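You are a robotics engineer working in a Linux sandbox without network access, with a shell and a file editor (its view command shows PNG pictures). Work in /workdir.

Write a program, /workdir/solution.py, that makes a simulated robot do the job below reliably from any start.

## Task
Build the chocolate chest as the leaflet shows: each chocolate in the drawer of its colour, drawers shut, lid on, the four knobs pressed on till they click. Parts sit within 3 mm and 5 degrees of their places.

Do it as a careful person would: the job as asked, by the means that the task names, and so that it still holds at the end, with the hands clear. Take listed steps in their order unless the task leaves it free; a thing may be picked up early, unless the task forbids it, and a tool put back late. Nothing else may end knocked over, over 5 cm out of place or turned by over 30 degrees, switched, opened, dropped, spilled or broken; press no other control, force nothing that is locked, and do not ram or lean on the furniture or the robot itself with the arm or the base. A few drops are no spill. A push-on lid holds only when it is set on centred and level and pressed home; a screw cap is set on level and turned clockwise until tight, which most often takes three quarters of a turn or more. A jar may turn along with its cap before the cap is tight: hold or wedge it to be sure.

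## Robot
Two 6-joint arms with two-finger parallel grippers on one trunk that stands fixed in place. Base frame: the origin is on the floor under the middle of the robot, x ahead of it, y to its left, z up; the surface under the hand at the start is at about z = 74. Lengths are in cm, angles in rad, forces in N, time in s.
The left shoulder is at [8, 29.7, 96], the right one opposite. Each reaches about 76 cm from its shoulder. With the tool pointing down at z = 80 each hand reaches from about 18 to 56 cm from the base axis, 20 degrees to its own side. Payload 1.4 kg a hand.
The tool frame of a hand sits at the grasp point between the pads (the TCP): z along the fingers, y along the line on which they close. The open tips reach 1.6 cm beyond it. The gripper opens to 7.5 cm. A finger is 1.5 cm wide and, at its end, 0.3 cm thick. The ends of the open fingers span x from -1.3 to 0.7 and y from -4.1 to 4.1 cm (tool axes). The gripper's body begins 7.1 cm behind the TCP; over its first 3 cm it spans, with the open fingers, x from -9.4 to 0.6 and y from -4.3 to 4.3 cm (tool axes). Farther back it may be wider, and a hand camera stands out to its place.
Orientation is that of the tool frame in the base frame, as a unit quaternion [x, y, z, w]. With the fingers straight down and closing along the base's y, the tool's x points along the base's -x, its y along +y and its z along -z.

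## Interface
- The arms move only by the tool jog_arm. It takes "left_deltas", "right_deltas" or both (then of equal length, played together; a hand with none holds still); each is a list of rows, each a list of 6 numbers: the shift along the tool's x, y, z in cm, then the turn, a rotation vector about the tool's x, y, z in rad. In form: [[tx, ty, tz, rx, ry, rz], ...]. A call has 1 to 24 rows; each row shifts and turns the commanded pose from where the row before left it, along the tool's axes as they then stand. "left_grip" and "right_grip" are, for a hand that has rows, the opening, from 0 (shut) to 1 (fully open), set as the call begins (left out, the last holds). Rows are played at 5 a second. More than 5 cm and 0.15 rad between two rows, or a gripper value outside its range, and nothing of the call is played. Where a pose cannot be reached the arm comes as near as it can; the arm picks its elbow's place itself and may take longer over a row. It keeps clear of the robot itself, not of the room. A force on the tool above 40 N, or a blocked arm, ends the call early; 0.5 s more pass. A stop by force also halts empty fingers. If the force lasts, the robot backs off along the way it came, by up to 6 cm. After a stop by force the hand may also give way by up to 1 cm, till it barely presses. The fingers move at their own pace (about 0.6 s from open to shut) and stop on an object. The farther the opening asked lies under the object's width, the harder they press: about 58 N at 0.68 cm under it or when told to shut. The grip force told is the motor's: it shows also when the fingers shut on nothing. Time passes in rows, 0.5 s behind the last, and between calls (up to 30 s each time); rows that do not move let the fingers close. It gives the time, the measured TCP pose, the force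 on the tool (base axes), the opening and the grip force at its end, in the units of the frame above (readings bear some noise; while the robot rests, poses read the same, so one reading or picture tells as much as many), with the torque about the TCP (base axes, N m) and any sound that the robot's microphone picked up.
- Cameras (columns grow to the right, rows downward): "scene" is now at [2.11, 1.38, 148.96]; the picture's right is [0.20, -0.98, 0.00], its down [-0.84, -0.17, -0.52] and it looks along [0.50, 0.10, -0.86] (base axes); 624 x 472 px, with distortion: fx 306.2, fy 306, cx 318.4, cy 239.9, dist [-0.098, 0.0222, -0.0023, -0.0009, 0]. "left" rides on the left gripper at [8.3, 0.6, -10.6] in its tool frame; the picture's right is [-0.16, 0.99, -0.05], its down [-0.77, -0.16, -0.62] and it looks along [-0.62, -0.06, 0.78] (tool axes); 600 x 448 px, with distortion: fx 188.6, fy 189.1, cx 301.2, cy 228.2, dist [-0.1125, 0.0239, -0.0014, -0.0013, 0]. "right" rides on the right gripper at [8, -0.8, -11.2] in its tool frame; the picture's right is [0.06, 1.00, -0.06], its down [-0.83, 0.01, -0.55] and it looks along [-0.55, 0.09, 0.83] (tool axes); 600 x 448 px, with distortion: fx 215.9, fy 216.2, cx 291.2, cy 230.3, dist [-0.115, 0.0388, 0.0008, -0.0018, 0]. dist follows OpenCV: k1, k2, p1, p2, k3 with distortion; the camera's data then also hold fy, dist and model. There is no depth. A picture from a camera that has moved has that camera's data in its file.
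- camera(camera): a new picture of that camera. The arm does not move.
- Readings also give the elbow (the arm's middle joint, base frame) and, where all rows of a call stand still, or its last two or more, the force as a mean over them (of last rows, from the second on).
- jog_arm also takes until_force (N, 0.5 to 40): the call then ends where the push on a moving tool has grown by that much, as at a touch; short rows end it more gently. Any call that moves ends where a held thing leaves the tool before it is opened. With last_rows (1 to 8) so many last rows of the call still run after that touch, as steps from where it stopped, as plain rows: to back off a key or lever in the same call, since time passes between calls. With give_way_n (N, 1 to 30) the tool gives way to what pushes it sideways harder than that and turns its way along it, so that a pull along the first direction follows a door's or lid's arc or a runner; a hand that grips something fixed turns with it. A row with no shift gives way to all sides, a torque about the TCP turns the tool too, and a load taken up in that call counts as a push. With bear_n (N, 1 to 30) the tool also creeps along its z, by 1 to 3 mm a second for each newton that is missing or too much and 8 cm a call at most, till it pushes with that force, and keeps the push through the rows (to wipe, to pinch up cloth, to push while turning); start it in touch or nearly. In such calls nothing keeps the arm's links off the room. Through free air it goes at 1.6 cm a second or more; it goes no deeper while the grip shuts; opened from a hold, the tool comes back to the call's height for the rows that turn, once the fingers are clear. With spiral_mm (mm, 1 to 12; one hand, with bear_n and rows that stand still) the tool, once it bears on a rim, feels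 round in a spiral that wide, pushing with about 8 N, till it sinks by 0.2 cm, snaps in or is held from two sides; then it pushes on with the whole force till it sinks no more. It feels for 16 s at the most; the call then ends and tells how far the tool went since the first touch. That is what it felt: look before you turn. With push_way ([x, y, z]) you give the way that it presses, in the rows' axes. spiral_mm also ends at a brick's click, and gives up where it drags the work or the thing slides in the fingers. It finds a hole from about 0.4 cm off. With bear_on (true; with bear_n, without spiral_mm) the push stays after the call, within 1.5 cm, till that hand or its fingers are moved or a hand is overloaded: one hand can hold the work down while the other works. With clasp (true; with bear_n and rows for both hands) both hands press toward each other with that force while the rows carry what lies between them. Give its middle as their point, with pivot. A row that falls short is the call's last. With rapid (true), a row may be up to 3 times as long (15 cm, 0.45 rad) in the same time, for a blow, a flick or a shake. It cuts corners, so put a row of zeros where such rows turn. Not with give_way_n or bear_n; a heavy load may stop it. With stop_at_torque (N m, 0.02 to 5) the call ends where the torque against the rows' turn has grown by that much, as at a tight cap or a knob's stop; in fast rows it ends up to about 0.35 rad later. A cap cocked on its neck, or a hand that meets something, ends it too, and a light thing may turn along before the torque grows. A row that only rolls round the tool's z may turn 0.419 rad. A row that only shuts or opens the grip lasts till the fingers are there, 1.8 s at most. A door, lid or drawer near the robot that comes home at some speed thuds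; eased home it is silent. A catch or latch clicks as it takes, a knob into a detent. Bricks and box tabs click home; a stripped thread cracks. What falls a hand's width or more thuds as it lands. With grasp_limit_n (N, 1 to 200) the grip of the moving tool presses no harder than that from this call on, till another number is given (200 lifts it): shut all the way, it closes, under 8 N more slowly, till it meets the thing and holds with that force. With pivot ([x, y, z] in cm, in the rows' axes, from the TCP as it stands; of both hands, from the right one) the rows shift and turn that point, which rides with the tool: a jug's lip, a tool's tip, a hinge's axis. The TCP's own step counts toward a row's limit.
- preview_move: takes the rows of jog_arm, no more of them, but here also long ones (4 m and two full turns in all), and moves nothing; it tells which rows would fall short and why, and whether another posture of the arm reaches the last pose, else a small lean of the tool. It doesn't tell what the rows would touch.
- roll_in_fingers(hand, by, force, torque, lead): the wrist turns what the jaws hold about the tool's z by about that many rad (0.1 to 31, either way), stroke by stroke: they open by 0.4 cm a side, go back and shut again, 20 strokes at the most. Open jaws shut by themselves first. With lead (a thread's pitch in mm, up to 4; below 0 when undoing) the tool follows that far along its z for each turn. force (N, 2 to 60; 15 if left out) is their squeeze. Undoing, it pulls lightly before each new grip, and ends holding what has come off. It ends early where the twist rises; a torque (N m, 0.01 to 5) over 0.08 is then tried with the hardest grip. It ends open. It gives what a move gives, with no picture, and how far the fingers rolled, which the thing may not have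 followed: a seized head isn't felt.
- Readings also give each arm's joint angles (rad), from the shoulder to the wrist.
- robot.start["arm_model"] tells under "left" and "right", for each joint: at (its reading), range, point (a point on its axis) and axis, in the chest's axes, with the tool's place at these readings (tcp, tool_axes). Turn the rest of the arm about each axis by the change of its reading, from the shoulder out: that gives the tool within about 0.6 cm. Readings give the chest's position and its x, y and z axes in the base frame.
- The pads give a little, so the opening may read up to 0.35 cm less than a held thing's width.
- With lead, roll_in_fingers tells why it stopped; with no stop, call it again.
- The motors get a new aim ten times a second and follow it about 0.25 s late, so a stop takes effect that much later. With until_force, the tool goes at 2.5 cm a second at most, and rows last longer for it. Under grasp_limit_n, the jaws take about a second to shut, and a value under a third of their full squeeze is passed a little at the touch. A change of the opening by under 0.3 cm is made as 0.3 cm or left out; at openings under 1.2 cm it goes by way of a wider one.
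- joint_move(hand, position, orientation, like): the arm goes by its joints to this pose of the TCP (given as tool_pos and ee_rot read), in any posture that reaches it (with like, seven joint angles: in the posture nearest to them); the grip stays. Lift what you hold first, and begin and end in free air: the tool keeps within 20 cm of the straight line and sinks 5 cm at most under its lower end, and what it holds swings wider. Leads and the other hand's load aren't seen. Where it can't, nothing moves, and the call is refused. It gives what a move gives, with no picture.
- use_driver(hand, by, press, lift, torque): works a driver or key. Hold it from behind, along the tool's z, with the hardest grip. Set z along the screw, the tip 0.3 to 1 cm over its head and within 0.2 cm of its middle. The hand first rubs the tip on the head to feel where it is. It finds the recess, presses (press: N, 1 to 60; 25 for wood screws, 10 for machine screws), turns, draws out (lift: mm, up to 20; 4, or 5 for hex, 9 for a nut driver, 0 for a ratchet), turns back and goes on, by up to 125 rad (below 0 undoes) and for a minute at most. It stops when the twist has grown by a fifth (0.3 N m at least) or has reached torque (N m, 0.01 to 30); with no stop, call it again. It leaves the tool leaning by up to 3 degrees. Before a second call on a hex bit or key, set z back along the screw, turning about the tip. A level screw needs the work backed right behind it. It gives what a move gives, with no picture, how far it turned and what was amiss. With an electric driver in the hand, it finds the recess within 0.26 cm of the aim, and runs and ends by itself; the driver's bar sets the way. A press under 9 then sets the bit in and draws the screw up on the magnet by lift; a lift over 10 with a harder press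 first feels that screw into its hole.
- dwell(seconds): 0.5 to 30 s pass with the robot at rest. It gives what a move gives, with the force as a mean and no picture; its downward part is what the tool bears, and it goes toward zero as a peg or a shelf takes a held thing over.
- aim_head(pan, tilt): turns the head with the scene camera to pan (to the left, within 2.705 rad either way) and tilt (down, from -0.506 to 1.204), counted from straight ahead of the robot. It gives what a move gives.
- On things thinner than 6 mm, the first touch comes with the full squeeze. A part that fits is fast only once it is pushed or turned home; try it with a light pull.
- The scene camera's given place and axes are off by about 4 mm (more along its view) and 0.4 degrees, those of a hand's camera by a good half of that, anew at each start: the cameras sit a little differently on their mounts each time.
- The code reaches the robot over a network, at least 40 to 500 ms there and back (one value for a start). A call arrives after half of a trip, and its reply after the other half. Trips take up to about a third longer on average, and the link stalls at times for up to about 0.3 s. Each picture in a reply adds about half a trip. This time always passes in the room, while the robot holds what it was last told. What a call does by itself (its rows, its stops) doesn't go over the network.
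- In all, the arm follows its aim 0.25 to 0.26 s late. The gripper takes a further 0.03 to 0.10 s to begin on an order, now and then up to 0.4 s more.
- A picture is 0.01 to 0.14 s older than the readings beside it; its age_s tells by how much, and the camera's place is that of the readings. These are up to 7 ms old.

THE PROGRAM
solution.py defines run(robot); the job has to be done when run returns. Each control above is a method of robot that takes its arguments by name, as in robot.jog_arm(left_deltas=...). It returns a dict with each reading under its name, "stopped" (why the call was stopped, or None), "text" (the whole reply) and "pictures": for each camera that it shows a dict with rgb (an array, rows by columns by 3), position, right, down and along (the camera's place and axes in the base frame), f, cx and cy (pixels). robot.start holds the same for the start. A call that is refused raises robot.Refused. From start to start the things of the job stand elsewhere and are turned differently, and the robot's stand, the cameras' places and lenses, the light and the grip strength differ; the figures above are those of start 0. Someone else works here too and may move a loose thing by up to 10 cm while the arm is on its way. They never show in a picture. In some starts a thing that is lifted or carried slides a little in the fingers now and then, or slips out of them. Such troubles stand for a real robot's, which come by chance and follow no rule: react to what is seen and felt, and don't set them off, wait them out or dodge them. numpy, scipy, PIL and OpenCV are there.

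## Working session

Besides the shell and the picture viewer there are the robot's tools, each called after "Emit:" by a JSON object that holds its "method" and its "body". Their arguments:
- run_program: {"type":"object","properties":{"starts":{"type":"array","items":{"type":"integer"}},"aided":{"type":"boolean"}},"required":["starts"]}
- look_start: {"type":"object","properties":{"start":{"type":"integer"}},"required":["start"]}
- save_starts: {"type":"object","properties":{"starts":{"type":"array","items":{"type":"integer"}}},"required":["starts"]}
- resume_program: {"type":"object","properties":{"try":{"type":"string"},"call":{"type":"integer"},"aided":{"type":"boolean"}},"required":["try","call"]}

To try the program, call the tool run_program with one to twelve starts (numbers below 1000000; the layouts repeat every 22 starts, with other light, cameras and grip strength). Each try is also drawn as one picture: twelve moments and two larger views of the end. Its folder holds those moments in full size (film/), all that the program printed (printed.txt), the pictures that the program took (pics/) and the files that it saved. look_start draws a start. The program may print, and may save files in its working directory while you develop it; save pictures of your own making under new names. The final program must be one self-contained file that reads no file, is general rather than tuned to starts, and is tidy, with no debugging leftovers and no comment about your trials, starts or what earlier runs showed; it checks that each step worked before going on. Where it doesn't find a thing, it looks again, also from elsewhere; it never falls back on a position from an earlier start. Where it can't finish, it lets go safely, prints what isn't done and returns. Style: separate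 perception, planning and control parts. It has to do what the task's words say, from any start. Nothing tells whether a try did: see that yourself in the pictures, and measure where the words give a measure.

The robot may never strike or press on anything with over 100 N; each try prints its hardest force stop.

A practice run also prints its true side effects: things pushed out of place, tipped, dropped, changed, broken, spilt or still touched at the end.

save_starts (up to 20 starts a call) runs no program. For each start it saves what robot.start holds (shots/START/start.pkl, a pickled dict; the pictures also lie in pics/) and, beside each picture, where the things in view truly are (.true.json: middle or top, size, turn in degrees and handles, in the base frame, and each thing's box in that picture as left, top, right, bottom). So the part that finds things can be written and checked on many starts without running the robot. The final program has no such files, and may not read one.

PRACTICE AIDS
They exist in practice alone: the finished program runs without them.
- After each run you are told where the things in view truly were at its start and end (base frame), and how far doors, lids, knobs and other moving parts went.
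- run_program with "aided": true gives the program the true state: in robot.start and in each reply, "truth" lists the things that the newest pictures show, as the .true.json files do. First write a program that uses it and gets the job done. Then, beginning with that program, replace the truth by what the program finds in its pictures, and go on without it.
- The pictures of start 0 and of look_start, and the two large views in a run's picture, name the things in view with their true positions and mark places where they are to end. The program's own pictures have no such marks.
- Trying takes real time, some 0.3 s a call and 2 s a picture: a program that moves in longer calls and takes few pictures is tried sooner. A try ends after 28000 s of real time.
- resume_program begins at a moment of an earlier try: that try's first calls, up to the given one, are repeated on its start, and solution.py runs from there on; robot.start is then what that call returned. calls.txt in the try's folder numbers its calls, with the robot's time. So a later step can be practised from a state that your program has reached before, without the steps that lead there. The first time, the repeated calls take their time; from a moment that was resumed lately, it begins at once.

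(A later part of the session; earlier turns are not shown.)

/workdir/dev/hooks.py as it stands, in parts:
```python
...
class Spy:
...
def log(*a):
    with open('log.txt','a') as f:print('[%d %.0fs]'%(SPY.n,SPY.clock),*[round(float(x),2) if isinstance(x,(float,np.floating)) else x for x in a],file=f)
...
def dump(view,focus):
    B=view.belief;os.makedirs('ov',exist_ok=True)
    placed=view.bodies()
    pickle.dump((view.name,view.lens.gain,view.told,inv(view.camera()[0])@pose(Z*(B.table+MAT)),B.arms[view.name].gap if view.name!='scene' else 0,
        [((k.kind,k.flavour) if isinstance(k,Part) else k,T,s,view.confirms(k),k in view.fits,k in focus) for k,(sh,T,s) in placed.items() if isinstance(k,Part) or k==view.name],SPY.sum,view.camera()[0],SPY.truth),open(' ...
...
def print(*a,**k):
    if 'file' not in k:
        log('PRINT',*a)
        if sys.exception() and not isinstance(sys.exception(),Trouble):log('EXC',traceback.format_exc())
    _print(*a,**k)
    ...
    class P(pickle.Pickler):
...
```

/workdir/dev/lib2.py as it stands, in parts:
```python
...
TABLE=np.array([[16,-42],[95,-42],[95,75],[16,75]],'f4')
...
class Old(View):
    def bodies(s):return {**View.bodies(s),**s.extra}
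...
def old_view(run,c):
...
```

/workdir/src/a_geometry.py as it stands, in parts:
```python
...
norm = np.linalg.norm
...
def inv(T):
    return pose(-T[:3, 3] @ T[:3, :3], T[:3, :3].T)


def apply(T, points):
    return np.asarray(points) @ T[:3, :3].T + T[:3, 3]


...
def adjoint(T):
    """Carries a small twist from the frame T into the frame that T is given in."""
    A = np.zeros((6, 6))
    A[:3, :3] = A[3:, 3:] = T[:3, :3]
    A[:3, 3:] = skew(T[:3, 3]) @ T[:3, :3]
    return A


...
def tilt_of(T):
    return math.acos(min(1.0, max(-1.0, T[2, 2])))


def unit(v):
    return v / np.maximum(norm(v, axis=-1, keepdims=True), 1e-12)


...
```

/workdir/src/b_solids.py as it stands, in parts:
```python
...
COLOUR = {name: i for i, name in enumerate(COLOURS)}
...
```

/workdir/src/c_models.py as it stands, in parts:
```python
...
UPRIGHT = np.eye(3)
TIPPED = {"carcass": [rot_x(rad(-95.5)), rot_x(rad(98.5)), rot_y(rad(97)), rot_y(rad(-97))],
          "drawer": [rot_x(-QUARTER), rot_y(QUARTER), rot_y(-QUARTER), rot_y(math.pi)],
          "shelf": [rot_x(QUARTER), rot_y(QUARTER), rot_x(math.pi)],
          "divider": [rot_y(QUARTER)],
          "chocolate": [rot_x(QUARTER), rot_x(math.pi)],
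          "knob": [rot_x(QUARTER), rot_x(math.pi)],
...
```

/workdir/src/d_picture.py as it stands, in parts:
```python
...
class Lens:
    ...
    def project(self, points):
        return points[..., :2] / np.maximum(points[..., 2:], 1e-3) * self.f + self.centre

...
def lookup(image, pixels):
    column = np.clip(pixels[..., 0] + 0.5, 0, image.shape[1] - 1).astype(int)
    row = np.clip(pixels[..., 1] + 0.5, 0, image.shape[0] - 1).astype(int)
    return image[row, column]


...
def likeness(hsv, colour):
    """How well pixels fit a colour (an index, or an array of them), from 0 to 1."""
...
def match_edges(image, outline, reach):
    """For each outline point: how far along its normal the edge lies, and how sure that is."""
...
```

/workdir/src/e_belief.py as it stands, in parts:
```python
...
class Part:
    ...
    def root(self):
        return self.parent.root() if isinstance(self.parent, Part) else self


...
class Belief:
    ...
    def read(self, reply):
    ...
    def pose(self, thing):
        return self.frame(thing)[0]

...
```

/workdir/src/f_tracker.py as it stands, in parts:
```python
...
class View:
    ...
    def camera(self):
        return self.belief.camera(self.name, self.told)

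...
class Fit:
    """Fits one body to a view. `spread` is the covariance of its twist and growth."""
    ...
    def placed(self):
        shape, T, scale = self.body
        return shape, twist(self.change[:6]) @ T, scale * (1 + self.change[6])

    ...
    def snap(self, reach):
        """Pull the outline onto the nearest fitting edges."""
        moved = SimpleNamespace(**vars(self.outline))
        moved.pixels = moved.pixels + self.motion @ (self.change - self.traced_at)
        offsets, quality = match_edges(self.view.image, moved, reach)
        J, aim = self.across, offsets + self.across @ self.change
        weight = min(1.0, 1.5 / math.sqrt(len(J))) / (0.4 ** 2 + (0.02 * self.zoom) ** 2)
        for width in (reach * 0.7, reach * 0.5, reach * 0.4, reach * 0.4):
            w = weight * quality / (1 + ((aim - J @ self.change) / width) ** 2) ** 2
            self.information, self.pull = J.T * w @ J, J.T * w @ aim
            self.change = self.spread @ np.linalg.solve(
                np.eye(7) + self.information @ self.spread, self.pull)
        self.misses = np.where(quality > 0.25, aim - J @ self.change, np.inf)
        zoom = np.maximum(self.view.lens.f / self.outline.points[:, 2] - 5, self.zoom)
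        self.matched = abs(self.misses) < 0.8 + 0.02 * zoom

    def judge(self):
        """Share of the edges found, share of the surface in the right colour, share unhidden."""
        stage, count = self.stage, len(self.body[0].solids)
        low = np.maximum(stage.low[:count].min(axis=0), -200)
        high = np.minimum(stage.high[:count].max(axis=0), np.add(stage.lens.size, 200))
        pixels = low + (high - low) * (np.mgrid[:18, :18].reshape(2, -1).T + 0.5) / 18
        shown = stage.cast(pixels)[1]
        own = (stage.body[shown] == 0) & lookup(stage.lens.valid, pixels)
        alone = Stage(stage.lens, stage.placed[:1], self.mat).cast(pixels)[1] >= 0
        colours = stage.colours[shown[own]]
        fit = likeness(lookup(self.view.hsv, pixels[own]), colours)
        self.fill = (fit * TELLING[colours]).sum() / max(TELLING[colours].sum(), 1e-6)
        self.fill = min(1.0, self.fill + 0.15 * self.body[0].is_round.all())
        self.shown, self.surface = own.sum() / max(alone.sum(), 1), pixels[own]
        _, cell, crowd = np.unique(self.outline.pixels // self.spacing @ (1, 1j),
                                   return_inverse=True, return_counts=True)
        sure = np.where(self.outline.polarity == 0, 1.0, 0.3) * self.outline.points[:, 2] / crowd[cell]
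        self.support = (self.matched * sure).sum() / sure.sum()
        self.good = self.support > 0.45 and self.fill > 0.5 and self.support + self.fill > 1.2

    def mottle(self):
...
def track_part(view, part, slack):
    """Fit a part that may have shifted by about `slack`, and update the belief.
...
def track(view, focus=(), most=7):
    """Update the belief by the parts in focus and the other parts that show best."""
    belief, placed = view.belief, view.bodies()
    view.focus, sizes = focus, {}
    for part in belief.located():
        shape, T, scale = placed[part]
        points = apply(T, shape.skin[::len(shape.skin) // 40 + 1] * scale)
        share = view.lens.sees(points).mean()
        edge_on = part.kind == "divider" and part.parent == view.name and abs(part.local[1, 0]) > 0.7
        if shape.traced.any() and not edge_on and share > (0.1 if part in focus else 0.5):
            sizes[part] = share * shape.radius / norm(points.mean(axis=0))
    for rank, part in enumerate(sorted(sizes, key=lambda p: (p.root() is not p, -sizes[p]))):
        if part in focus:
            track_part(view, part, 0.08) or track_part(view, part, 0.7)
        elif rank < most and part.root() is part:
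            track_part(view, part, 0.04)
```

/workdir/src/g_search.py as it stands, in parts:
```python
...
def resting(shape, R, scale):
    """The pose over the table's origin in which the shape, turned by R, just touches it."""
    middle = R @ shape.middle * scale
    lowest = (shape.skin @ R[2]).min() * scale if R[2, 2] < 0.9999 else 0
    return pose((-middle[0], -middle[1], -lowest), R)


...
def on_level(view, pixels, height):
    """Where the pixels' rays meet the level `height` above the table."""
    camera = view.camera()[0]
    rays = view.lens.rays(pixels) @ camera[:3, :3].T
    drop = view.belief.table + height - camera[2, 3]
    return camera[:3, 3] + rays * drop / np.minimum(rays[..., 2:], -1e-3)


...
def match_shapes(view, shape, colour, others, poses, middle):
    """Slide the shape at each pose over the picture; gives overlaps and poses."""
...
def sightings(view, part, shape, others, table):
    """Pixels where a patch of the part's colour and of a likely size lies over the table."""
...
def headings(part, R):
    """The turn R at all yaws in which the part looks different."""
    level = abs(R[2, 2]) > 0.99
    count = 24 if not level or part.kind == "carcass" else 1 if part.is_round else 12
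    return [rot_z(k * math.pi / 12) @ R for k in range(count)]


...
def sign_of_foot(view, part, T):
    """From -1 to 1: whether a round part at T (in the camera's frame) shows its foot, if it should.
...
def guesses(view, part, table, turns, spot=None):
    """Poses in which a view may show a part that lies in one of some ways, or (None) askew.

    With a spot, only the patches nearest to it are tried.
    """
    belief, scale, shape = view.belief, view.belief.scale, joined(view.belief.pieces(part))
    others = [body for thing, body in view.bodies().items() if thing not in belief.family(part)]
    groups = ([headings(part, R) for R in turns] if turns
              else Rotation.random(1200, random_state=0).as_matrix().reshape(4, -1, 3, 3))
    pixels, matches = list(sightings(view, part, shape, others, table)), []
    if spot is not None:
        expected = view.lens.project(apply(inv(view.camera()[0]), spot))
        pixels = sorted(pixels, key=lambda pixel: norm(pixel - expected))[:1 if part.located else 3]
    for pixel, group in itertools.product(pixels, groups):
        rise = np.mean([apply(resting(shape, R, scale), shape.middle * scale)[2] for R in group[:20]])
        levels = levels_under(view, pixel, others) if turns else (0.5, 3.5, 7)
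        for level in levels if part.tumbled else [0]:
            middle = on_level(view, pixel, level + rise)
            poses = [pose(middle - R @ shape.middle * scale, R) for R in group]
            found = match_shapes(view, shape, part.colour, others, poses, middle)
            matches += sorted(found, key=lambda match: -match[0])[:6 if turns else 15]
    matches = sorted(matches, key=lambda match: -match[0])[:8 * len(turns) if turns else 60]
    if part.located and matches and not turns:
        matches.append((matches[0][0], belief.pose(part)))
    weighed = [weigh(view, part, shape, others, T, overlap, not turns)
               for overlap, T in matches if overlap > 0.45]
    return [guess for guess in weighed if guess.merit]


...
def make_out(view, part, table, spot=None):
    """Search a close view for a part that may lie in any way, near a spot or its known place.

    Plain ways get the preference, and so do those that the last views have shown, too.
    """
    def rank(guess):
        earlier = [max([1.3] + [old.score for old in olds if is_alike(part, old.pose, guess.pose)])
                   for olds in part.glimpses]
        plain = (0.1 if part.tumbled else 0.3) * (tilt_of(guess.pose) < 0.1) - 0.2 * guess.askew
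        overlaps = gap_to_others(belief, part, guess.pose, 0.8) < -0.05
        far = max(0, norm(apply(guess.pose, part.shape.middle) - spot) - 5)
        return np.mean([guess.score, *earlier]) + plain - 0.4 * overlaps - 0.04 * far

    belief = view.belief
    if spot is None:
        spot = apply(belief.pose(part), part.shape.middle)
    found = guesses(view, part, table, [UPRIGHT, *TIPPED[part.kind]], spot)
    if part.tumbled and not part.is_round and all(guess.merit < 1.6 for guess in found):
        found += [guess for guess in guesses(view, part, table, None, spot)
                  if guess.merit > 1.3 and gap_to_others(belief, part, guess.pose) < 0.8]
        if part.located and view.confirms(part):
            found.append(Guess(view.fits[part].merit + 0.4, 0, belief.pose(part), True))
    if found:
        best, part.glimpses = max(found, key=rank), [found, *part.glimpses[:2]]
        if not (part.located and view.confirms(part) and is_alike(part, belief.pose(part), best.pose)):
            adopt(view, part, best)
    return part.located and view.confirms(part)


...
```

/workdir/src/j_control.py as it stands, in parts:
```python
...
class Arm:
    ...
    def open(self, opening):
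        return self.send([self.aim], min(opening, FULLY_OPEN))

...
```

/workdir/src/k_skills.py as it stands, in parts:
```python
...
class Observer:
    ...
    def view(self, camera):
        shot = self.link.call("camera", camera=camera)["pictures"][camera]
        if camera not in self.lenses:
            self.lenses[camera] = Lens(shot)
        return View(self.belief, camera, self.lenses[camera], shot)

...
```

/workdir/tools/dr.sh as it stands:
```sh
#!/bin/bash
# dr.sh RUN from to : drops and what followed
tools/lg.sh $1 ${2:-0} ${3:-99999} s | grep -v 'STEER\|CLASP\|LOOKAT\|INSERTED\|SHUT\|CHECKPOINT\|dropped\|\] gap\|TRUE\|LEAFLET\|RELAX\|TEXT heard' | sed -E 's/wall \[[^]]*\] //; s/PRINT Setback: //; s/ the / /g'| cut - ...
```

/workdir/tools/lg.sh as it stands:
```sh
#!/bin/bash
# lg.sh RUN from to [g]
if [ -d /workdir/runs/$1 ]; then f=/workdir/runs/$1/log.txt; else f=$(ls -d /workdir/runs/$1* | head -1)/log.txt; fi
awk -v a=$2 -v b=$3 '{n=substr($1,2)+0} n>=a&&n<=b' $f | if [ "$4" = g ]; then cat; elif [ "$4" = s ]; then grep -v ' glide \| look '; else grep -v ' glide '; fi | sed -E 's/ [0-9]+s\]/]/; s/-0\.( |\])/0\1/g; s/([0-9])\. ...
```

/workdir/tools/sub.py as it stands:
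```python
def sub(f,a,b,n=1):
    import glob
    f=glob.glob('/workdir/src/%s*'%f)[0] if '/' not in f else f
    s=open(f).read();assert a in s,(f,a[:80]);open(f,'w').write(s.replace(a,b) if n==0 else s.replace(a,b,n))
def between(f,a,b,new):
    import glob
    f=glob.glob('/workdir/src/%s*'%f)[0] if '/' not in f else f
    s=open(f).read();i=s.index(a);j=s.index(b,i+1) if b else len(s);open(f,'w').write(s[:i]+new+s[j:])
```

View /tmp/a.png

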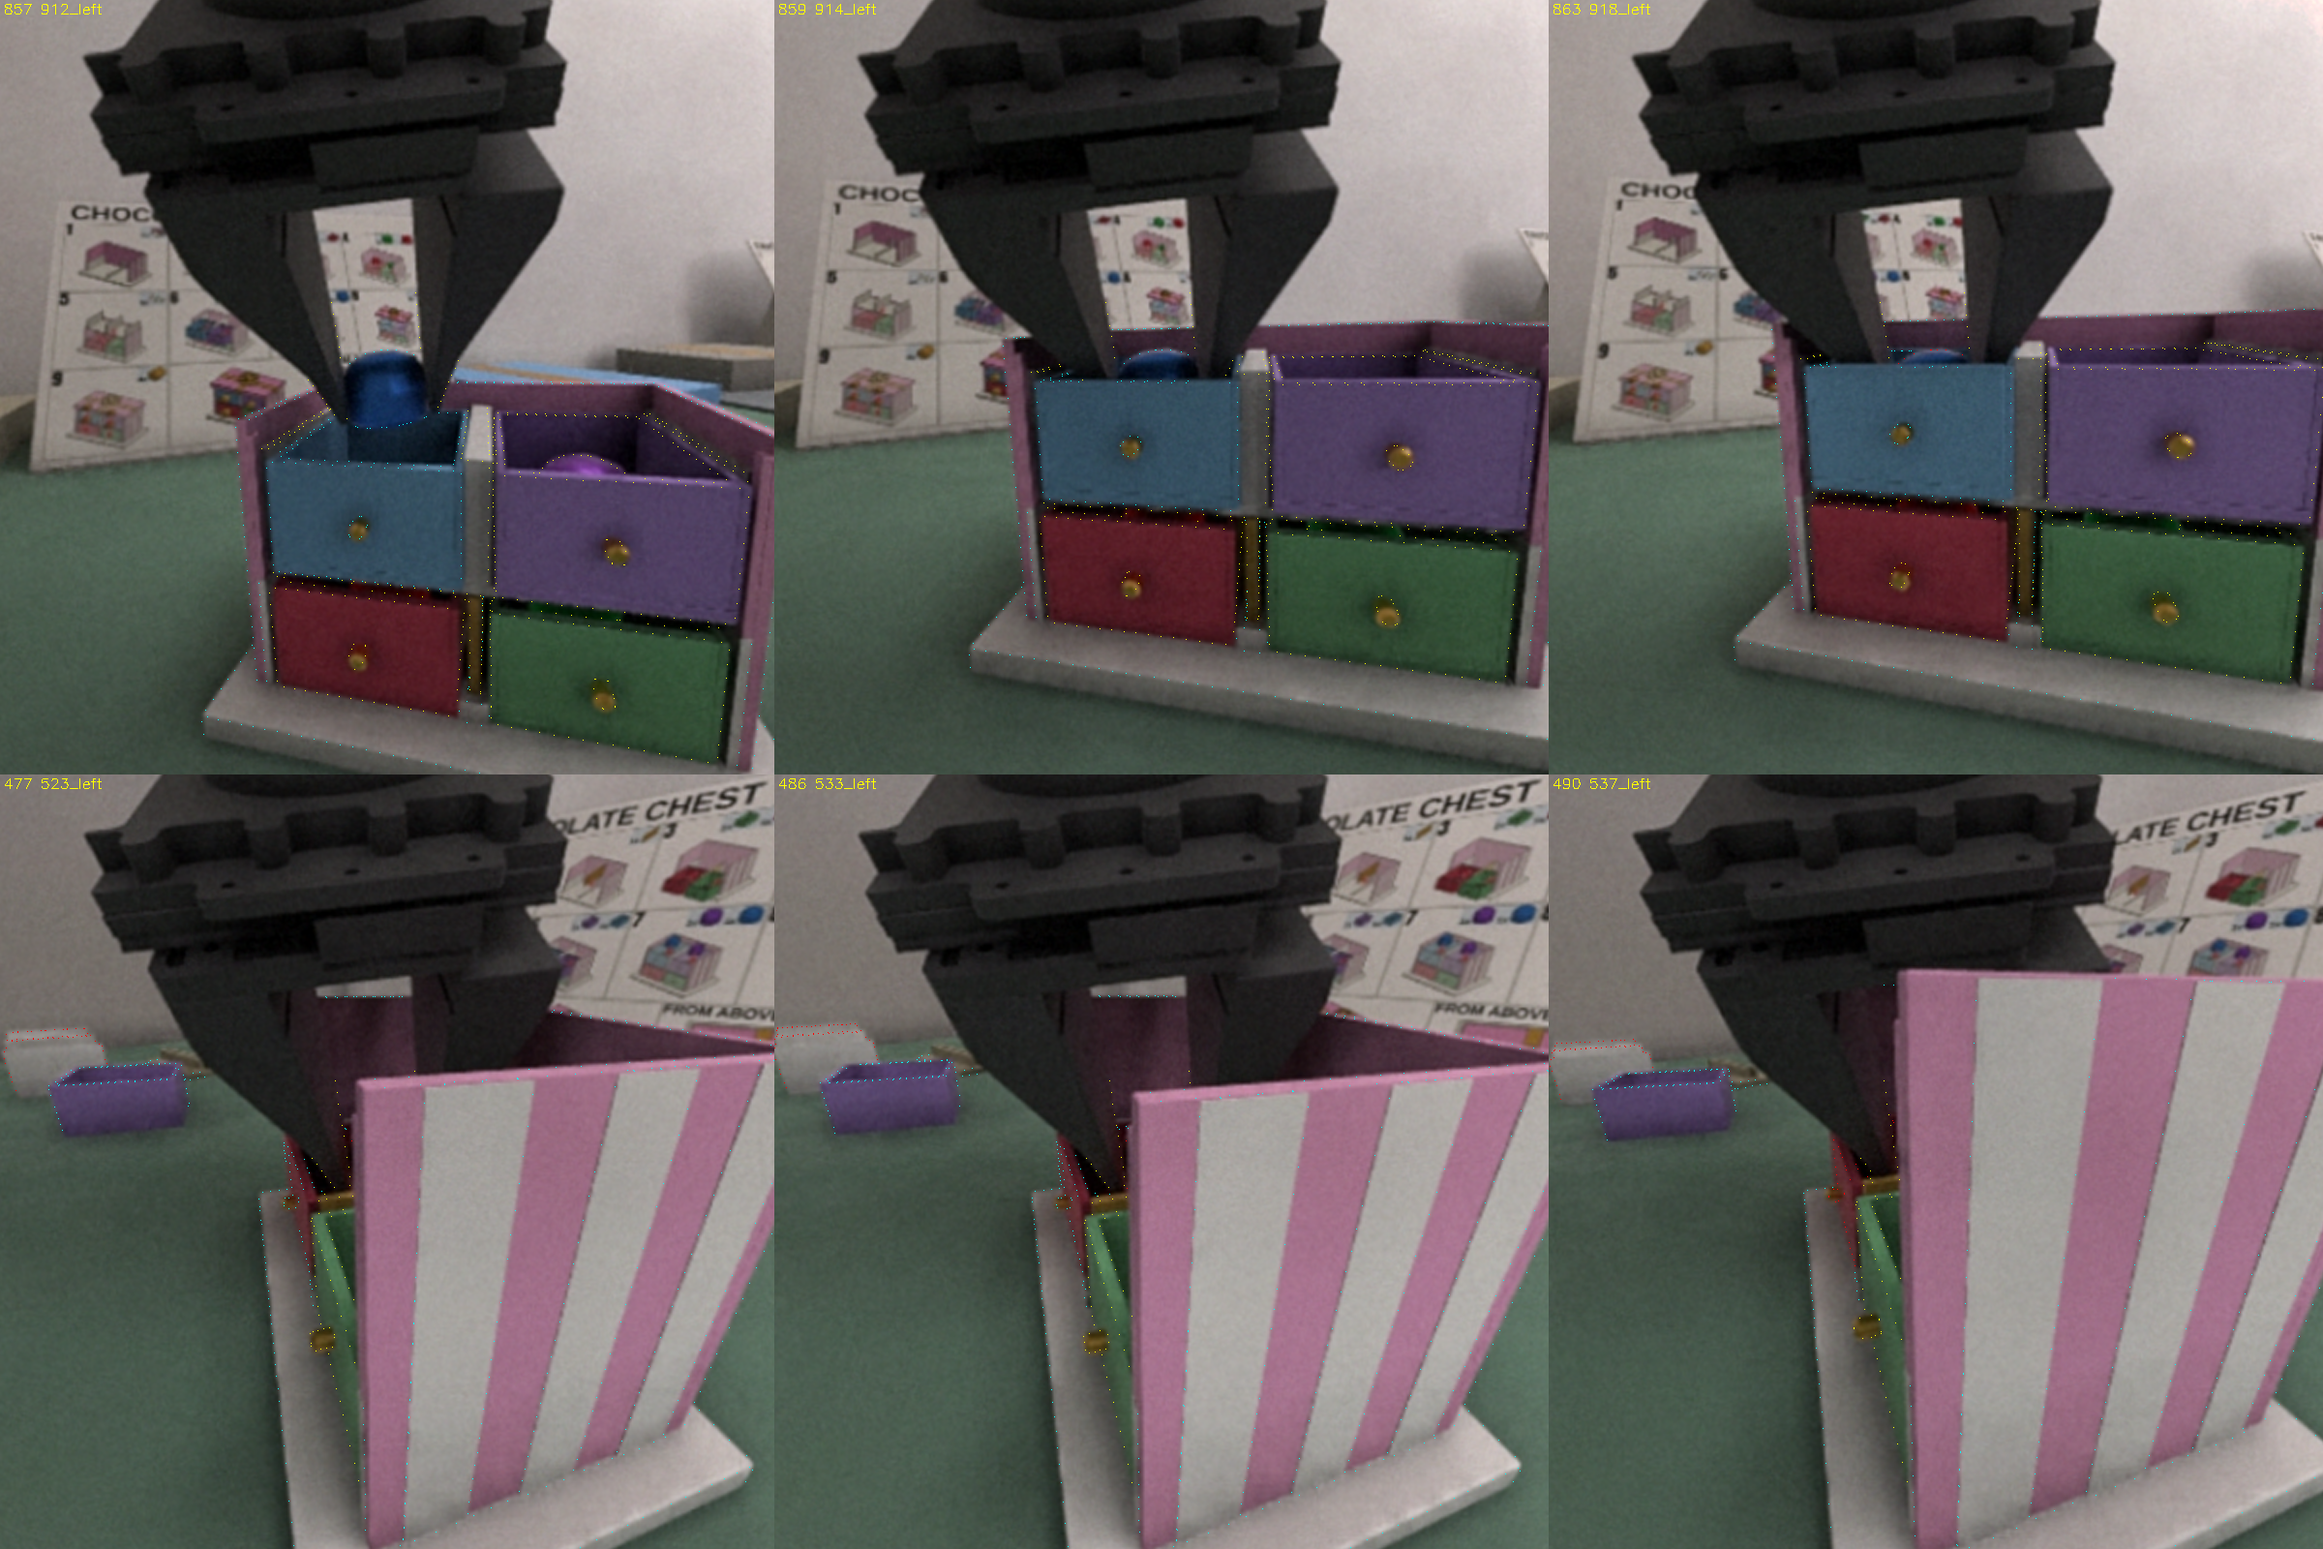

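```bash
cd /workdir; tools/lg.sh 046_start45 884 902 | cut -c1-130; for s in 49 52; do echo; python3 tools/dr.py 046_start$s $([ $s = 49 ] && echo 740 790 || echo 553 800) | cut -c1-2600; done; cat runs/046*/log.txt | grep -c ' look '; cat runs/046*/log.txt | grep ' look ' | grep -E '\] [01]( \||$)' | wc -l
```

```text
[884] LOOKAT [46 4 79]
[889] look l [1.3 1 -0.6 0.1 0.2 0.4] 7 | blue choc 1 0.58 1.00 1.00 [0.2 1.5 0.4 -0.5 0.1 0] | carcass 1 0.74 0.91 0.93 [-0.2 -0.
[893] SURVEY missing ['blue choc'] wall [0.01 -1 0 58.14] off []
[893] LOOKAT [46 4 76]
[897] look l [0 0 0 0 0 0] 0
[897] FIND blue choc False 1s true (23.3, -20.0, 0)
[897] LOOKAT [46 4 80]
[899] look l [0 0 0 0 0 0] 0
[899] FIND blue choc True 1.4 [50.4 5.9 10.8] -31 up [0 1 0] 010:1.61 1s true (25.4, -20.0, 0)
[899] LOOKAT [50 5 84]
[902] look l [-1.7 0 -0.6 0.1 -0.6 0] 5 | blue choc 1 0.45 1.00 1.00 [-31.7 0 10.5 0 1.3 0]
[902] FIND blue choc True 1.57 [66.2 -39.5 1.4] -176 up [0 1 0] 010:1.82 00-1:1.79 0s true (69.6, -20.0, 0)

758:PICK pC L 10 0 | 763:hand does not get to pC. | 767:PICK pC L 10 0 | 772:hand does not get to pC. | 776:PICK pC L 10 0


 | 553:STOP stopped in row 7 (left hand): held thing left tool; commanded pose is  | 554:red choc has slipped out. | 561:F False T(16.3 64 119) | 564:PICK bD L sides [0 2.5 1.7] 15 0 | 573:SETDOWN bD [48 24] -90 [0 0 1] | 580:PICK bD L sides [0 2.5 1.7] 42 0 | 608:SETDOWN bD [30 44] 30 [0 0 1] | 619:red choc had fallen into a drawer. | 626:F 1.5 [54.7 31.8 1.3] -29 up [0 1 0] T(0.6 -34 90) " | 629:PICK rC L -50 0 | 632:F 1.58 [54.7 31.7 0] 0 T(1.4 -34 90) | 632:PICK rC L 0 0 | 636:F 1.52 [54 31.2 2.1] 1 up [0 0 -1] T(0.7 -34 90) | 636:PICK rC L 160 0 " | 641:F 1.4 [53.9 31.1 0] 0 T(0.5 -34 90) | 641:PICK rC L 10 0 | 644:F 1.57 [53.6 32.2 0] 0 T(1 147 90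) | 646:F 1.42 [53.4 31.9 2.1] 0 up [0 0 -1] T(0.8 147 90) | 646:PICK rC L -130 0 | 651:F 1.8 [53.5 33.3 1.3] -40 up [0 1 0] T(1 147 90) | 651:PICK rC L -50 0 " | 654:PICK rC L ends [-0.1 0.11 1.14] -140 0 " " | 659:PICK rC L ends [0.05 0.14 1.14] -160 0 " " | 664:PICK rC L ends [-0.1 0.11 1.14] -140 0 " | 667:red choc does not come to hand. | 670:PICK rC L ends [0.05 0.14 1.14] -160 0 | 673:F 1.73 [52.7 31.9 1.3] 64 up [0 1 0] T(0.8 147 90) | 673:PICK rC L ends [-0.1 0.11 1.14] -140 0 " " | 678:PICK rC L ends [0.05 0.14 1.14] -160 0 " | 683:F 1.53 [53.9 31.8 0] 1 T(1.1 147 90) | 683:PICK rC L 10 0 | 686:F 1.48 [53.9 31.4 1.3] -141 up [0 1 0] T(0.8 147 90) | 686:PICK rC L ends [0.05 0.14 1.14] -160 0 | 689:F 1.49 [53.9 31.8 0] 2 T(1.1 147 90) | 689:PICK rC L 10 0 | 692:F 1.56 [52.5 32.1 1.3] 75 up [0 1 0] T(0.8 147 90) | 692:PICK rC L 110 0 | 695:F 1.3 [53.9 31.4 0] 0 T(1.1 147 90) | 695:PICK rC L 10 0 | 698:F 1.58 [52.4 32.2 1.3] 73 up [0 1 0] T(0.7 147 90) | 698:PICK rC L 110 0 | 701:F 1.31 [53.9 31.4 0] 0 T(1.1 147 90) | 701:red choc does not come to hand. | 704:PICK rC L 10 0 | 707:F 1.55 [53.5 32.1 0] 2 T(0.9 147 90) | 709:F 1.67 [52.4 32.1 1.3] 74 up [0 1 0] T(0.7 147 90) | 709:PICK rC L 110 0 | 712:F 1.28 [53.9 31.4 0] 0 T(1.1 147 90) | 712:PICK rC L 10 0 | 715:F 1.64 [52.4 32.2 1.3] 72 up [0 1 0] T(0.7 147 90) | 715:PICK rC L 110 0 | 718:F 1.36 [54 31.4 0] 0 T(1.1 147 90) | 718:PICK rC L 0 0 " " | 754:PICK gC L 10 0
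2481
133
```

```bash
cd /workdir; tools/lg.sh 046_start49 758 763 g | cut -c1-150; tools/lg.sh 046_start52 683 698 | grep -v PICK | cut -c1-150; python3 tools/ov.py 046_start52 1 300 4 626 683 692 695 >/dev/null
```

```text
[758] PICK purple choc left round [0 0 1.55] 10 0 at [58.6 17.9 0] 0 up [0 0 1]
[762] look l [0 -0.5 0.2 0.1 0 0] 1 | purple choc 1 0.98 1.00 1.00 [11.3 0.2 0 0 0 -0.3]
[762] glide l False left [9.9 1.3 -30.4 -0.3 0.2 -0.9] aim-q [-6 19 -18 5 -2 -3] way [1 -1 -1 1 0 0] dq None q2 -1.01
[762] glide l False left [9.9 1.3 -30.4 -0.3 0.2 -0.9] aim-q [-6 19 -18 5 -2 -3] way [1 -1 -1 1 0 0] dq None q2 -1.01
[763] glide l True left [-4.6 0.6 -7.6 -0.1 -0.7 0.4] aim-q [0 -4 32 -19 -2 -2] way [0 0 -1 1 0 -1] dq [2 -20 75 -40 -1 7] q2 -1.17
[763] PRINT Setback: the hand does not get to the purple choc.
[683] look l [-0.1 0 0.4 -0.1 0 0] 3 | red choc 1 0.47 1.00 1.00 [-0.3 0 -0.1 0 1 0]
[683] FIND red choc True 1.53 [53.9 31.8 0] 1 up [0 0 1] 010:2.05 001:1.94 00-1:1.86 0s true (1.1, 147.0, 90)
[686] look l [-1.2 -0.3 -0.5 0 -0.2 -0.2] 3 | red choc 1 0.65 0.89 1.00 [-3.2 5.1 0 0 0 2.3]
[686] FIND red choc True 1.48 [53.9 31.4 1.3] -141 up [0 1 0] 010:1.87 001:1.83 00-1:1.78 0s true (0.8, 147.0, 90)
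[689] look l [0.8 0.1 0.3 0 0.1 0.1] 3 | red choc 1 0.69 0.96 1.00 [-4.2 0 -5.2 0 13.6 0]
[689] FIND red choc True 1.49 [53.9 31.8 0] 2 up [0 0 1] 010:1.98 001:1.83 00-1:1.72 0s true (1.1, 147.0, 90)
[692] look l [-1.6 -0.1 -1 0 -0.3 -0.1] 4 | red choc 1 0.69 0.96 1.00 [-2.6 3.6 0 0 0 3.1]
[692] FIND red choc True 1.56 [52.5 32.1 1.3] 75 up [0 1 0] 010:1.99 001:1.87 00-1:1.79 0s true (0.8, 147.0, 90)
[695] look l [0.5 0.2 -0.6 0 0 0] 5 | red choc 1 0.54 0.88 1.00 [-2.5 0 6 0 -5.4 0]
[695] FIND red choc True 1.3 [53.9 31.4 0] 0 up [0 0 1] 010:2.11 001:1.75 00-1:1.42 0s true (1.1, 147.0, 90)
[698] look l [-1.2 -0.3 -1 0 -0.3 0] 4 | red choc 1 0.78 0.96 1.00 [-4.3 7.8 0 0 0 1.1]
[698] FIND red choc True 1.58 [52.4 32.2 1.3] 73 up [0 1 0] 010:2.01 001:1.86 00-1:1.77 0s true (0.7, 147.0, 90)
```

View /tmp/ov.png

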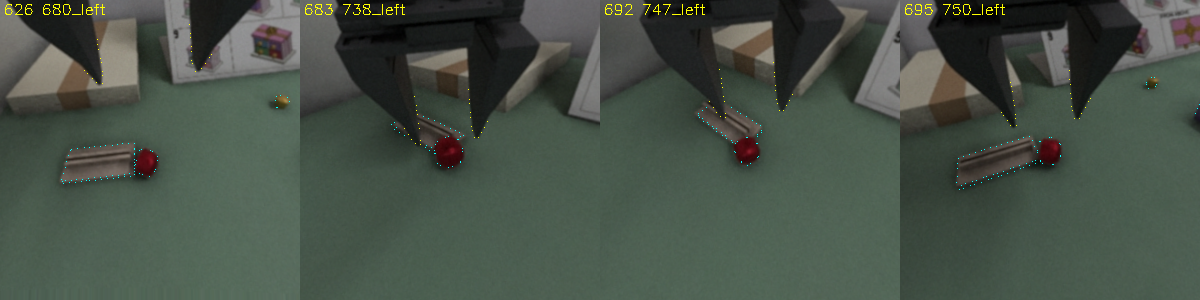

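```bash
cd /workdir; cat /tmp/r.py; grep -n "def parse_truth" -A22 dev/aid.py
```

```text
exec(open('/workdir/dev/lib2.py').read())
kind,ck,N=sys.argv[1],sys.argv[2],int(sys.argv[3]);rng=np.random.default_rng(1)
for run in ('039_start3','039_start6'):
  job=load_ck(run,ck);B=job.belief;step=job.steps[int(ck)+1];part=step.part;assert part.kind==kind;way=WAYS_IN[kind if kind!='drawer' else 'lower drawer']
  C=B.pose(job.carcass);seating=plan_seating(B,part,job.place_on(step.parent,step.seat),way)
  for f,R in enumerate(TIPPED[kind]):
    out=[]
    for i in range(N):
        while True:
            l=np.array([rng.uniform(-12,12),rng.uniform(-12,8),0]) if i%2 else apply(inv(C),[rng.uniform(22,62),rng.uniform(-25,45),B.table])
            T=pose([*apply(C,l)[:2],0],rot_z(rng.uniform(0,7)))@resting(part.shape,R,B.scale)
            if gap_to_others(B,part,shifted(T,Z*B.table))>.1 and (abs(l[0])>7.5 or abs(l[1])>4.6):break
        B.put(part,None,T,np.zeros(6));s='';t=time.time()
        for k in range(6):
            leg=plan_pick(B,part,HANDS,lambda h,g:seating(h,g)[0],job.stations(part))
            if leg is None:s+='FAIL(%s %.0f,%.0f)'%(('c',*l[:2]) if i%2 else ('w',*T[:2,3]));break
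            s+=leg[0][0]
            if leg[2] is None:break
            B.put(part,None,shifted(come_to_rest(B,part,leg[2]),-Z*B.table),np.zeros(6));s+='^' if lies_upright(B,part) else '~'
        out.append('%s:%.0f'%(s,time.time()-t))
    print(run,'%.2f'%B.scale,f,*out,flush=True)
3:def parse_truth(tr):
4-    out=[]
5-    for t in tr:
6-        n=t['name'];w=n.split()
7-        k={'chest carcass':'carcass','gold divider':'divider','white shelf insert':'shelf','gold bow lid':'lid','gold drawer knob':'knob'}.get(n)
8-        if 'paper drawer' in n:k=w[0]+' drawer'
9-        if 'foil chocolate' in n:k=w[0]+' chocolate'
10-        if not k:continue
11-        T=pose([*t['centre'][:2],t['foot_top_z'][0]],rot_z(rad(t['yaw'])))
12-        if 'drawer' in k:T=T@pose([0,0.25,0])
13-        out.append((k,T,t))
14-    return out
15-def truth_scale(tr):
16-    ref={'carcass':[15,9.25,9.06],'shelf':[12.15,6.43,3.8],'lid':[13.75,8.0,3.18]}
17-    a=b=0
18-    for k,T,t in parse_truth(tr):
19-        if k in ref:a+=np.dot(ref[k],t['size']);b+=np.dot(ref[k],ref[k])
20-    return a/b
21-def overlay(view,zoom=2,focus=None,size=None):
22-    v=cv2.resize(np.clip(view.image[...,::-1],0,255).astype('u1'),None,fx=zoom,fy=zoom,interpolation=cv2.INTER_CUBIC)
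23-    placed=view.bodies();st=view.stage(list(placed.values()));c=view.lens.centre
24-    for i,k in enumerate(placed):
25-        if isinstance(k,tuple):continue
```

```bash
cd /workdir; cat > /tmp/rb.py <<'E'
# replay of FIND sequences on round parts
exec(open('/workdir/dev/lib2.py').read())
import re
kind=sys.argv[1];tot=Counter()
for d in sorted(glob.glob('runs/04[0-9]_*')+glob.glob('runs/05*_*')):
    if not os.path.exists(d+'/log.txt') or len(sys.argv)>2 and sys.argv[2] not in d:continue
    gl=[];last=None;out=''
    for l in open(d+'/log.txt'):
        m=re.match(r'\[(\d+) \d+s\] FIND (\w* ?%s) True \S+ \[([^]]*)\].*true \((\S+), (\S+), (\S+)\)'%kind,l)
        if not m or float(m[4])>1.6:continue
        try:v=old_view(d[5:],int(m[1]))
        except Exception as e:continue
        B=v.belief;pos=np.array(m[3].split(),float)+Z*B.table
        p=min((p for p in v.P.values() if p.name==m[2]),key=lambda p:norm(B.pose(p)[:3,3]-pos))
        t=min((t for k,T,t in v.truth if k==p.name),key=lambda t:norm(t['centre']-pos));key=(p.name,tuple(t['centre']),t['yaw'])
        if key!=last:gl=[];out+=' |%d/%d:'%(t['tilt'],t['yaw'])
        last=key;p.tumbled=True;p.glimpses=gl;spot=apply(B.pose(p),p.shape.middle);p.located=False
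        ok=make_out(v,p,TABLE,spot);gl=p.glimpses;T=B.pose(p);a=round(math.degrees(tilt_of(T))/90)
        good=ok and a==round(t['tilt']/90);tot[round(t['tilt']/90),len(gl)>1,a if ok else -1]+=1
        out+=' %s%s%.1f'%('ULI'[a] if ok else '?','%d:'%math.degrees(math.atan2(T[1,2],T[0,2])) if a==1 else '',v.fits[p].merit if ok else 0)
    if out and len(sys.argv)>2:print(d[5:].replace('start',''),out)
print(sorted(tot.items()))
E
time python3 /tmp/rb.py chocolate 0 | cut -c1-900
```

```text
041_14  |0/-34: U1.7 U1.7 U1.8 U1.8 |0/-68: U1.5 U1.9 U1.6 U1.6
041_15  |0/55: U1.8 U1.8 U1.9 U1.8
041_16  |29/-126: U1.3 U1.4 |0/-148: ?0.0
041_17  |90/-127: L-41:1.6 L-42:1.7 L-39:1.8 L-35:1.8 U1.6 U1.3 U1.3 |0/82: U1.9 U1.8 U1.8 U1.7
042_15  |0/-10: U1.8 U1.8 U1.7 U1.8
043_15  |0/12: U1.8 U1.8 U1.8 U1.8 |90/142: L44:1.6 L-45:1.6 U1.4 U1.5 L-120:1.7 L-127:1.8 L-128:1.8 |0/112: U1.4 U1.9
046_45  |0/-163: U1.8 U1.7 U1.7 U1.7
046_47  |0/-64: U1.9 |90/28: L-59:1.7 L-62:1.8 L-60:1.7 U1.5 L-65:1.5 U1.7 U1.2 L-61:1.7 U1.6 L-61:1.9 |0/25: U2.0 U1.8 U1.8 U1.8
046_49  |0/-172: U1.9 |0/-104: I1.8 L159:1.7 L161:1.6 L151:1.5 U1.7 U1.7
046_50  |0/105: U1.8 |0/97: U1.9 U1.9 U1.7 U1.7 |0/127: U1.8 U1.9 U1.9 U1.9
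046_51  |0/-136: U1.7 U1.8 U1.7 U1.9 U1.7 U1.9 U1.7 U1.9
046_52  |90/-34: L-119:1.5 L-113:1.7 U1.6 I1.5 I1.4 U1.4 |90/147: L159:1.7 L157:1.7 L-120:1.8 L-23:1.5 L-45:1.6 L134:1.5 L-21:1.7 L-21:1.6 L136:1.5 L-25:1.7 L-45:1.6 L134:1.6 L-24:1.6 U1.5 L-47:1.5 L-26:1.6 L-14:1.6 U1.3 L-16:1.6 U1.3 U1.3 L-15:1.7 U1.3 L159:1.6 U1.3 U1.5 U1.6 |0/176: U1.8 U1.8 U1.8 U1.8
046_54  |0/-95: U1.8 U1.7 U1.8 U1.7 U1.8 U1.7 U1.7 U1.6
[((0, False, -1), 1), ((0, False, 0), 18), ((0, False, 2), 1), ((0, True, 0), 51), ((0, True, 1), 3), ((1, False, 1), 5), ((1, True, 0), 19), ((1, True, 1), 31), ((1, True, 2), 2)]
real	0m43.162s
user	0m41.610s
sys	0m0.529s
```

```bash
cd /workdir; cat > /tmp/rc.py <<'E'
# features of all 26 hypotheses for each FIND view
exec(open('/workdir/dev/lib2.py').read())
import re
kind=sys.argv[1];seqs={}
for d in sorted(glob.glob('runs/04[0-9]_*')+glob.glob('runs/05*_*')):
    if not os.path.exists(d+'/log.txt'):continue
    for l in open(d+'/log.txt'):
        m=re.match(r'\[(\d+) \d+s\] FIND (\w* ?%s) True \S+ \[([^]]*)\].*true \((\S+), (\S+), (\S+)\)'%kind,l)
        if not m or float(m[4])>1.6:continue
        try:v=old_view(d[5:],int(m[1]))
        except Exception as e:continue
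        B=v.belief;pos=np.array(m[3].split(),float)+Z*B.table
        p=min((p for p in v.P.values() if p.name==m[2]),key=lambda p:norm(B.pose(p)[:3,3]-pos))
        t=min((t for k,T,t in v.truth if k==p.name),key=lambda t:norm(t['centre']-pos));key=(d[5:],p.name,tuple(t['centre']),t['yaw'],t['tilt'])
        if t['centre'][2]-B.table>2:continue
        others=[b for k,b in v.bodies().items() if k is not p];mid=apply(B.pose(p),p.shape.middle*B.scale);px=v.lens.project(apply(inv(v.camera()[0]),mid));F=[]
        for R0 in [UPRIGHT,*TIPPED[kind][::-1]]:
            G=headings(p,R0);rise=apply(resting(p.shape,R0,B.scale),p.shape.middle*B.scale)[2];middle=on_level(v,px,rise)
            for ov,T in match_shapes(v,p.shape,p.colour,others,[pose(middle-R@p.shape.middle*B.scale,R) for R in G],middle):
                back=inv(v.camera()[0]);loose=np.vstack([adjoint(back@pose(apply(T,p.shape.middle)))*[.6,.6,.3,.01,.01,.12],np.zeros(6)])
                f=Fit(v,(p.shape,back@T,B.scale),others,loose@loose.T+np.diag([0]*6+[B.cov[0,0]]))
                U=inv(back)@f.placed()[1];c=apply(U,p.shape.middle*B.scale)
                mis=getattr(f,'misses',np.array([np.inf]));med=np.median(mis[f.matched]) if f.support else 0
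                F.append([f.merit,ov,sign_of_foot(v,p,f.placed()[1]),f.fill,f.support,*[np.mean(1/(1+((mis-med)/(w*(.25+.025*f.zoom)))**2)) for w in (.6,1,2)],*on_level(v,v.lens.project(apply(back,c)),rise)[:2],c[2]-B.table-rise])
        seqs.setdefault(key,[]).append((np.array(F),unit(mid-v.camera()[0][:3,3]),int(m[1])))
pickle.dump(seqs,open('/tmp/rc_%s.pkl'%kind,'wb'))
E
python3 /tmp/rc.py chocolate & python3 /tmp/rc.py knob; wait; cat > /tmp/rd.py <<'E'
import pickle,sys,numpy as np
S=pickle.load(open('/tmp/rc_%s.pkl'%sys.argv[1],'rb'));fw={'knob':.3,'chocolate':.12}[sys.argv[1]]
for k,V in S.items():
    o='';acc=[]
    for F,w,n in V[:9]:
        s=F[:,6]+F[:,3]+F[:,1]/2+fw*F[:,2];acc.append(s);a=np.mean(acc,axis=0)
        o+=' %d/%d'%(100*(s[0]-s[1:].max()),100*(a[0]-a[1:].max()))
    print(k[0].replace('start',''),k[1][:3],k[4],o,'->',a.argmax(),'el',[int(-np.degrees(np.arcsin(w[2]))) for F,w,n in V[:2]],'d%d'%np.degrees(np.arccos(min(1,V[0][1]@V[min(1,len(V)-1)][1]))))
E
python3 /tmp/rd.py chocolate
```

```text
041_14 pur 0  3/3 -4/5 1/4 3/7 -> 0 el [88, 62] d26
041_14 gre 0  5/5 4/9 -20/1 -5/0 -> 0 el [80, 48] d39
041_15 gre 0  16/16 0/8 -2/4 -4/6 -> 0 el [82, 68] d23
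041_16 pur 0  -20/-20 -> 19 el [50] d0
041_17 blu 90  -19/-19 -21/-19 -44/-28 -16/-21 -14/-17 -60/-24 -52/-28 -> 6 el [87, 67] d23
041_17 red 0  12/12 18/15 12/14 7/12 -> 0 el [88, 61] d27
042_15 pur 0  2/2 20/11 4/9 10/11 -> 0 el [88, 61] d28
043_15 gre 0  8/8 -8/0 -14/-5 -10/-3 -> 1 el [88, 61] d27
043_15 blu 90  -11/-11 -25/-16 -27/-20 -20/-19 -33/-21 -31/-23 -35/-25 -> 23 el [64, 67] d5
043_15 red 0  16/16 15/18 -> 0 el [78, 61] d28
046_45 red 0  6/6 -4/1 14/8 20/14 -> 0 el [60, 63] d35
046_47 blu 0  13/13 -> 0 el [53] d0
046_47 red 90  -47/-47 -51/-49 -24/-40 -21/-35 -50/-38 -17/-34 -45/-36 -51/-38 -19/-36 -> 4 el [58, 87] d33
046_47 red 0  10/10 16/13 20/15 26/18 -> 0 el [86, 60] d28
046_49 gre 0  0/0 -> 3 el [25] d0
046_49 gre 0  4/4 -6/0 0/0 -3/0 14/3 11/5 -> 0 el [53, 70] d32
046_50 blu 0  16/16 -> 0 el [28] d0
046_50 blu 0  20/20 9/17 7/17 3/13 -> 0 el [81, 48] d41
046_50 blu 0  17/17 15/19 23/21 19/23 -> 0 el [81, 48] d40
046_51 blu 0  27/27 9/19 28/22 16/21 16/22 12/20 28/22 15/22 -> 0 el [25, 26] d20
046_52 red 90  -41/-41 -18/-29 -18/-26 -6/-17 -20/-18 -22/-19 -> 24 el [61, 25] d35
046_52 red 90  -18/-18 -18/-18 -58/-31 -27/-30 -15/-27 -18/-25 -8/-23 -22/-23 -20/-22 -> 24 el [54, 52] d2
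046_52 pur 0  10/10 -8/9 15/11 2/14 -> 0 el [47, 26] d23
046_54 gre 0  -5/-5 5/0 -7/-2 1/-1 4/0 -2/0 -7/0 -8/-1 -> 1 el [25, 27] d20
```

```bash
cd /workdir; python3 /tmp/rd.py knob; cat > /tmp/e.py <<'E'
exec(open('tools/sub.py').read())
sub('g_','''    pixels, matches = list(sightings(view, part, shape, others, table)), []
''','''    pixels, matches = list(sightings(view, part, shape, others, table)), []
    each, in_all = (24, 40) if part.is_round else (6, 8 * len(turns)) if turns else (15, 60)
''')
sub('g_','[:6 if turns else 15]','[:each]')
sub('g_','[:8 * len(turns) if turns else 60]','[:in_all]')
sub('g_','''    return [guess for guess in weighed if guess.merit]''','''    return [guess for guess in weighed if guess.merit
            and (spot is None or norm(guess.pose[:3, 3] - spot) < (12 if part.located else 30))]''')
sub('g_','[found, *part.glimpses[:2]]','[found, *part.glimpses[:4]]')
sub('f_','''        offsets, quality = match_edges(self.view.image, moved, reach)
''','''        offsets, quality = match_edges(self.view.image, moved, reach)
        self.edge = moved
''')
sub('f_','''        self.good = self.support > 0.45 and self.fill > 0.5 and self.support + self.fill > 1.2
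''','''        self.good = (self.support > 0.45 and self.fill > 0.5 and self.support + self.fill > 1.2
                     and not (self.body[0].is_round.all() and self.spill() > 0.3))

    def spill(self):
        """Share of the outline beyond which the body's colour goes on, where bare table should be."""
        edge, table = self.edge, COLOUR["table"]
        outward = (edge.after == table) * 1.0 - (edge.before == table)
        beyond = edge.pixels + edge.normals * outward[:, None] * (3 + 0.4 * self.zoom)
        same = likeness(lookup(self.view.hsv, beyond), self.body[0].colours[0]) > 0.5
        return np.mean(same & (outward != 0))
''')
sub('f_','''            track_part(view, part, 0.08) or track_part(view, part, 0.7)
        elif rank < most and part.root() is part:
            track_part(view, part, 0.04)
''','''            if not track_part(view, part, 0.08) and view.fits[part].shown > 0.2:
                track_part(view, part, 0.7)
        elif rank < most and part.root() is part:
            track_part(view, part, 0.04)
''')
E
python3 /tmp/e.py;python3 /tmp/rb.py knob & python3 /tmp/rb.py chocolate; wait
```

```text
041_16 kno 180  -37/-37 -52/-45 -31/-40 -30/-38 -> 1 el [87, 61] d27
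041_16 kno 0  31/31 36/42 28/38 39/38 -> 0 el [82, 48] d40
041_16 kno 90  -25/-25 -47/-35 -11/-27 -36/-29 -24/-28 -31/-28 -26/-27 -33/-27 -25/-27 -> 17 el [81, 41] d46
043_15 kno 90  -25/-25 -43/-34 -12/-27 -31/-28 -> 10 el [88, 61] d28
043_15 kno 90  -37/-37 -52/-44 -> 14 el [23, 14] d9
043_15 kno 90  -10/-10 -26/-17 -62/-32 -61/-40 -> 20 el [88, 61] d27
043_15 kno 180  -26/-26 -41/-34 -19/-26 -31/-23 -> 1 el [88, 61] d28
043_15 kno 90  -43/-43 -58/-50 -> 20 el [31, 22] d9
043_15 kno 143  -31/-31 -47/-36 -20/-23 -49/-29 -19/-23 -19/-21 -30/-17 -> 3 el [60, 25] d39
043_15 kno 180  -22/-22 -33/-28 -> 22 el [23, 13] d10
043_15 kno 180  -31/-31 -18/-24 -> 14 el [32, 22] d9
043_15 kno 180  -16/-16 -16/-16 -> 17 el [24, 13] d11
046_46 kno 0  44/44 -> 0 el [73] d0
046_52 kno 0  5/5 -> 0 el [14] d0
046_52 kno 0  30/30 37/41 38/40 35/39 -> 0 el [88, 61] d28
[((0, False, 0), 4), ((0, True, 0), 6), ((1, False, 1), 5), ((1, True, 1), 19), ((2, False, 1), 4), ((2, False, 2), 2), ((2, True, -1), 2), ((2, True, 1), 6), ((2, True, 2), 7)]
[((0, False, -1), 1), ((0, False, 0), 18), ((0, False, 2), 1), ((0, True, 0), 49), ((0, True, 1), 5), ((1, False, 1), 5), ((1, True, 1), 52)]
```

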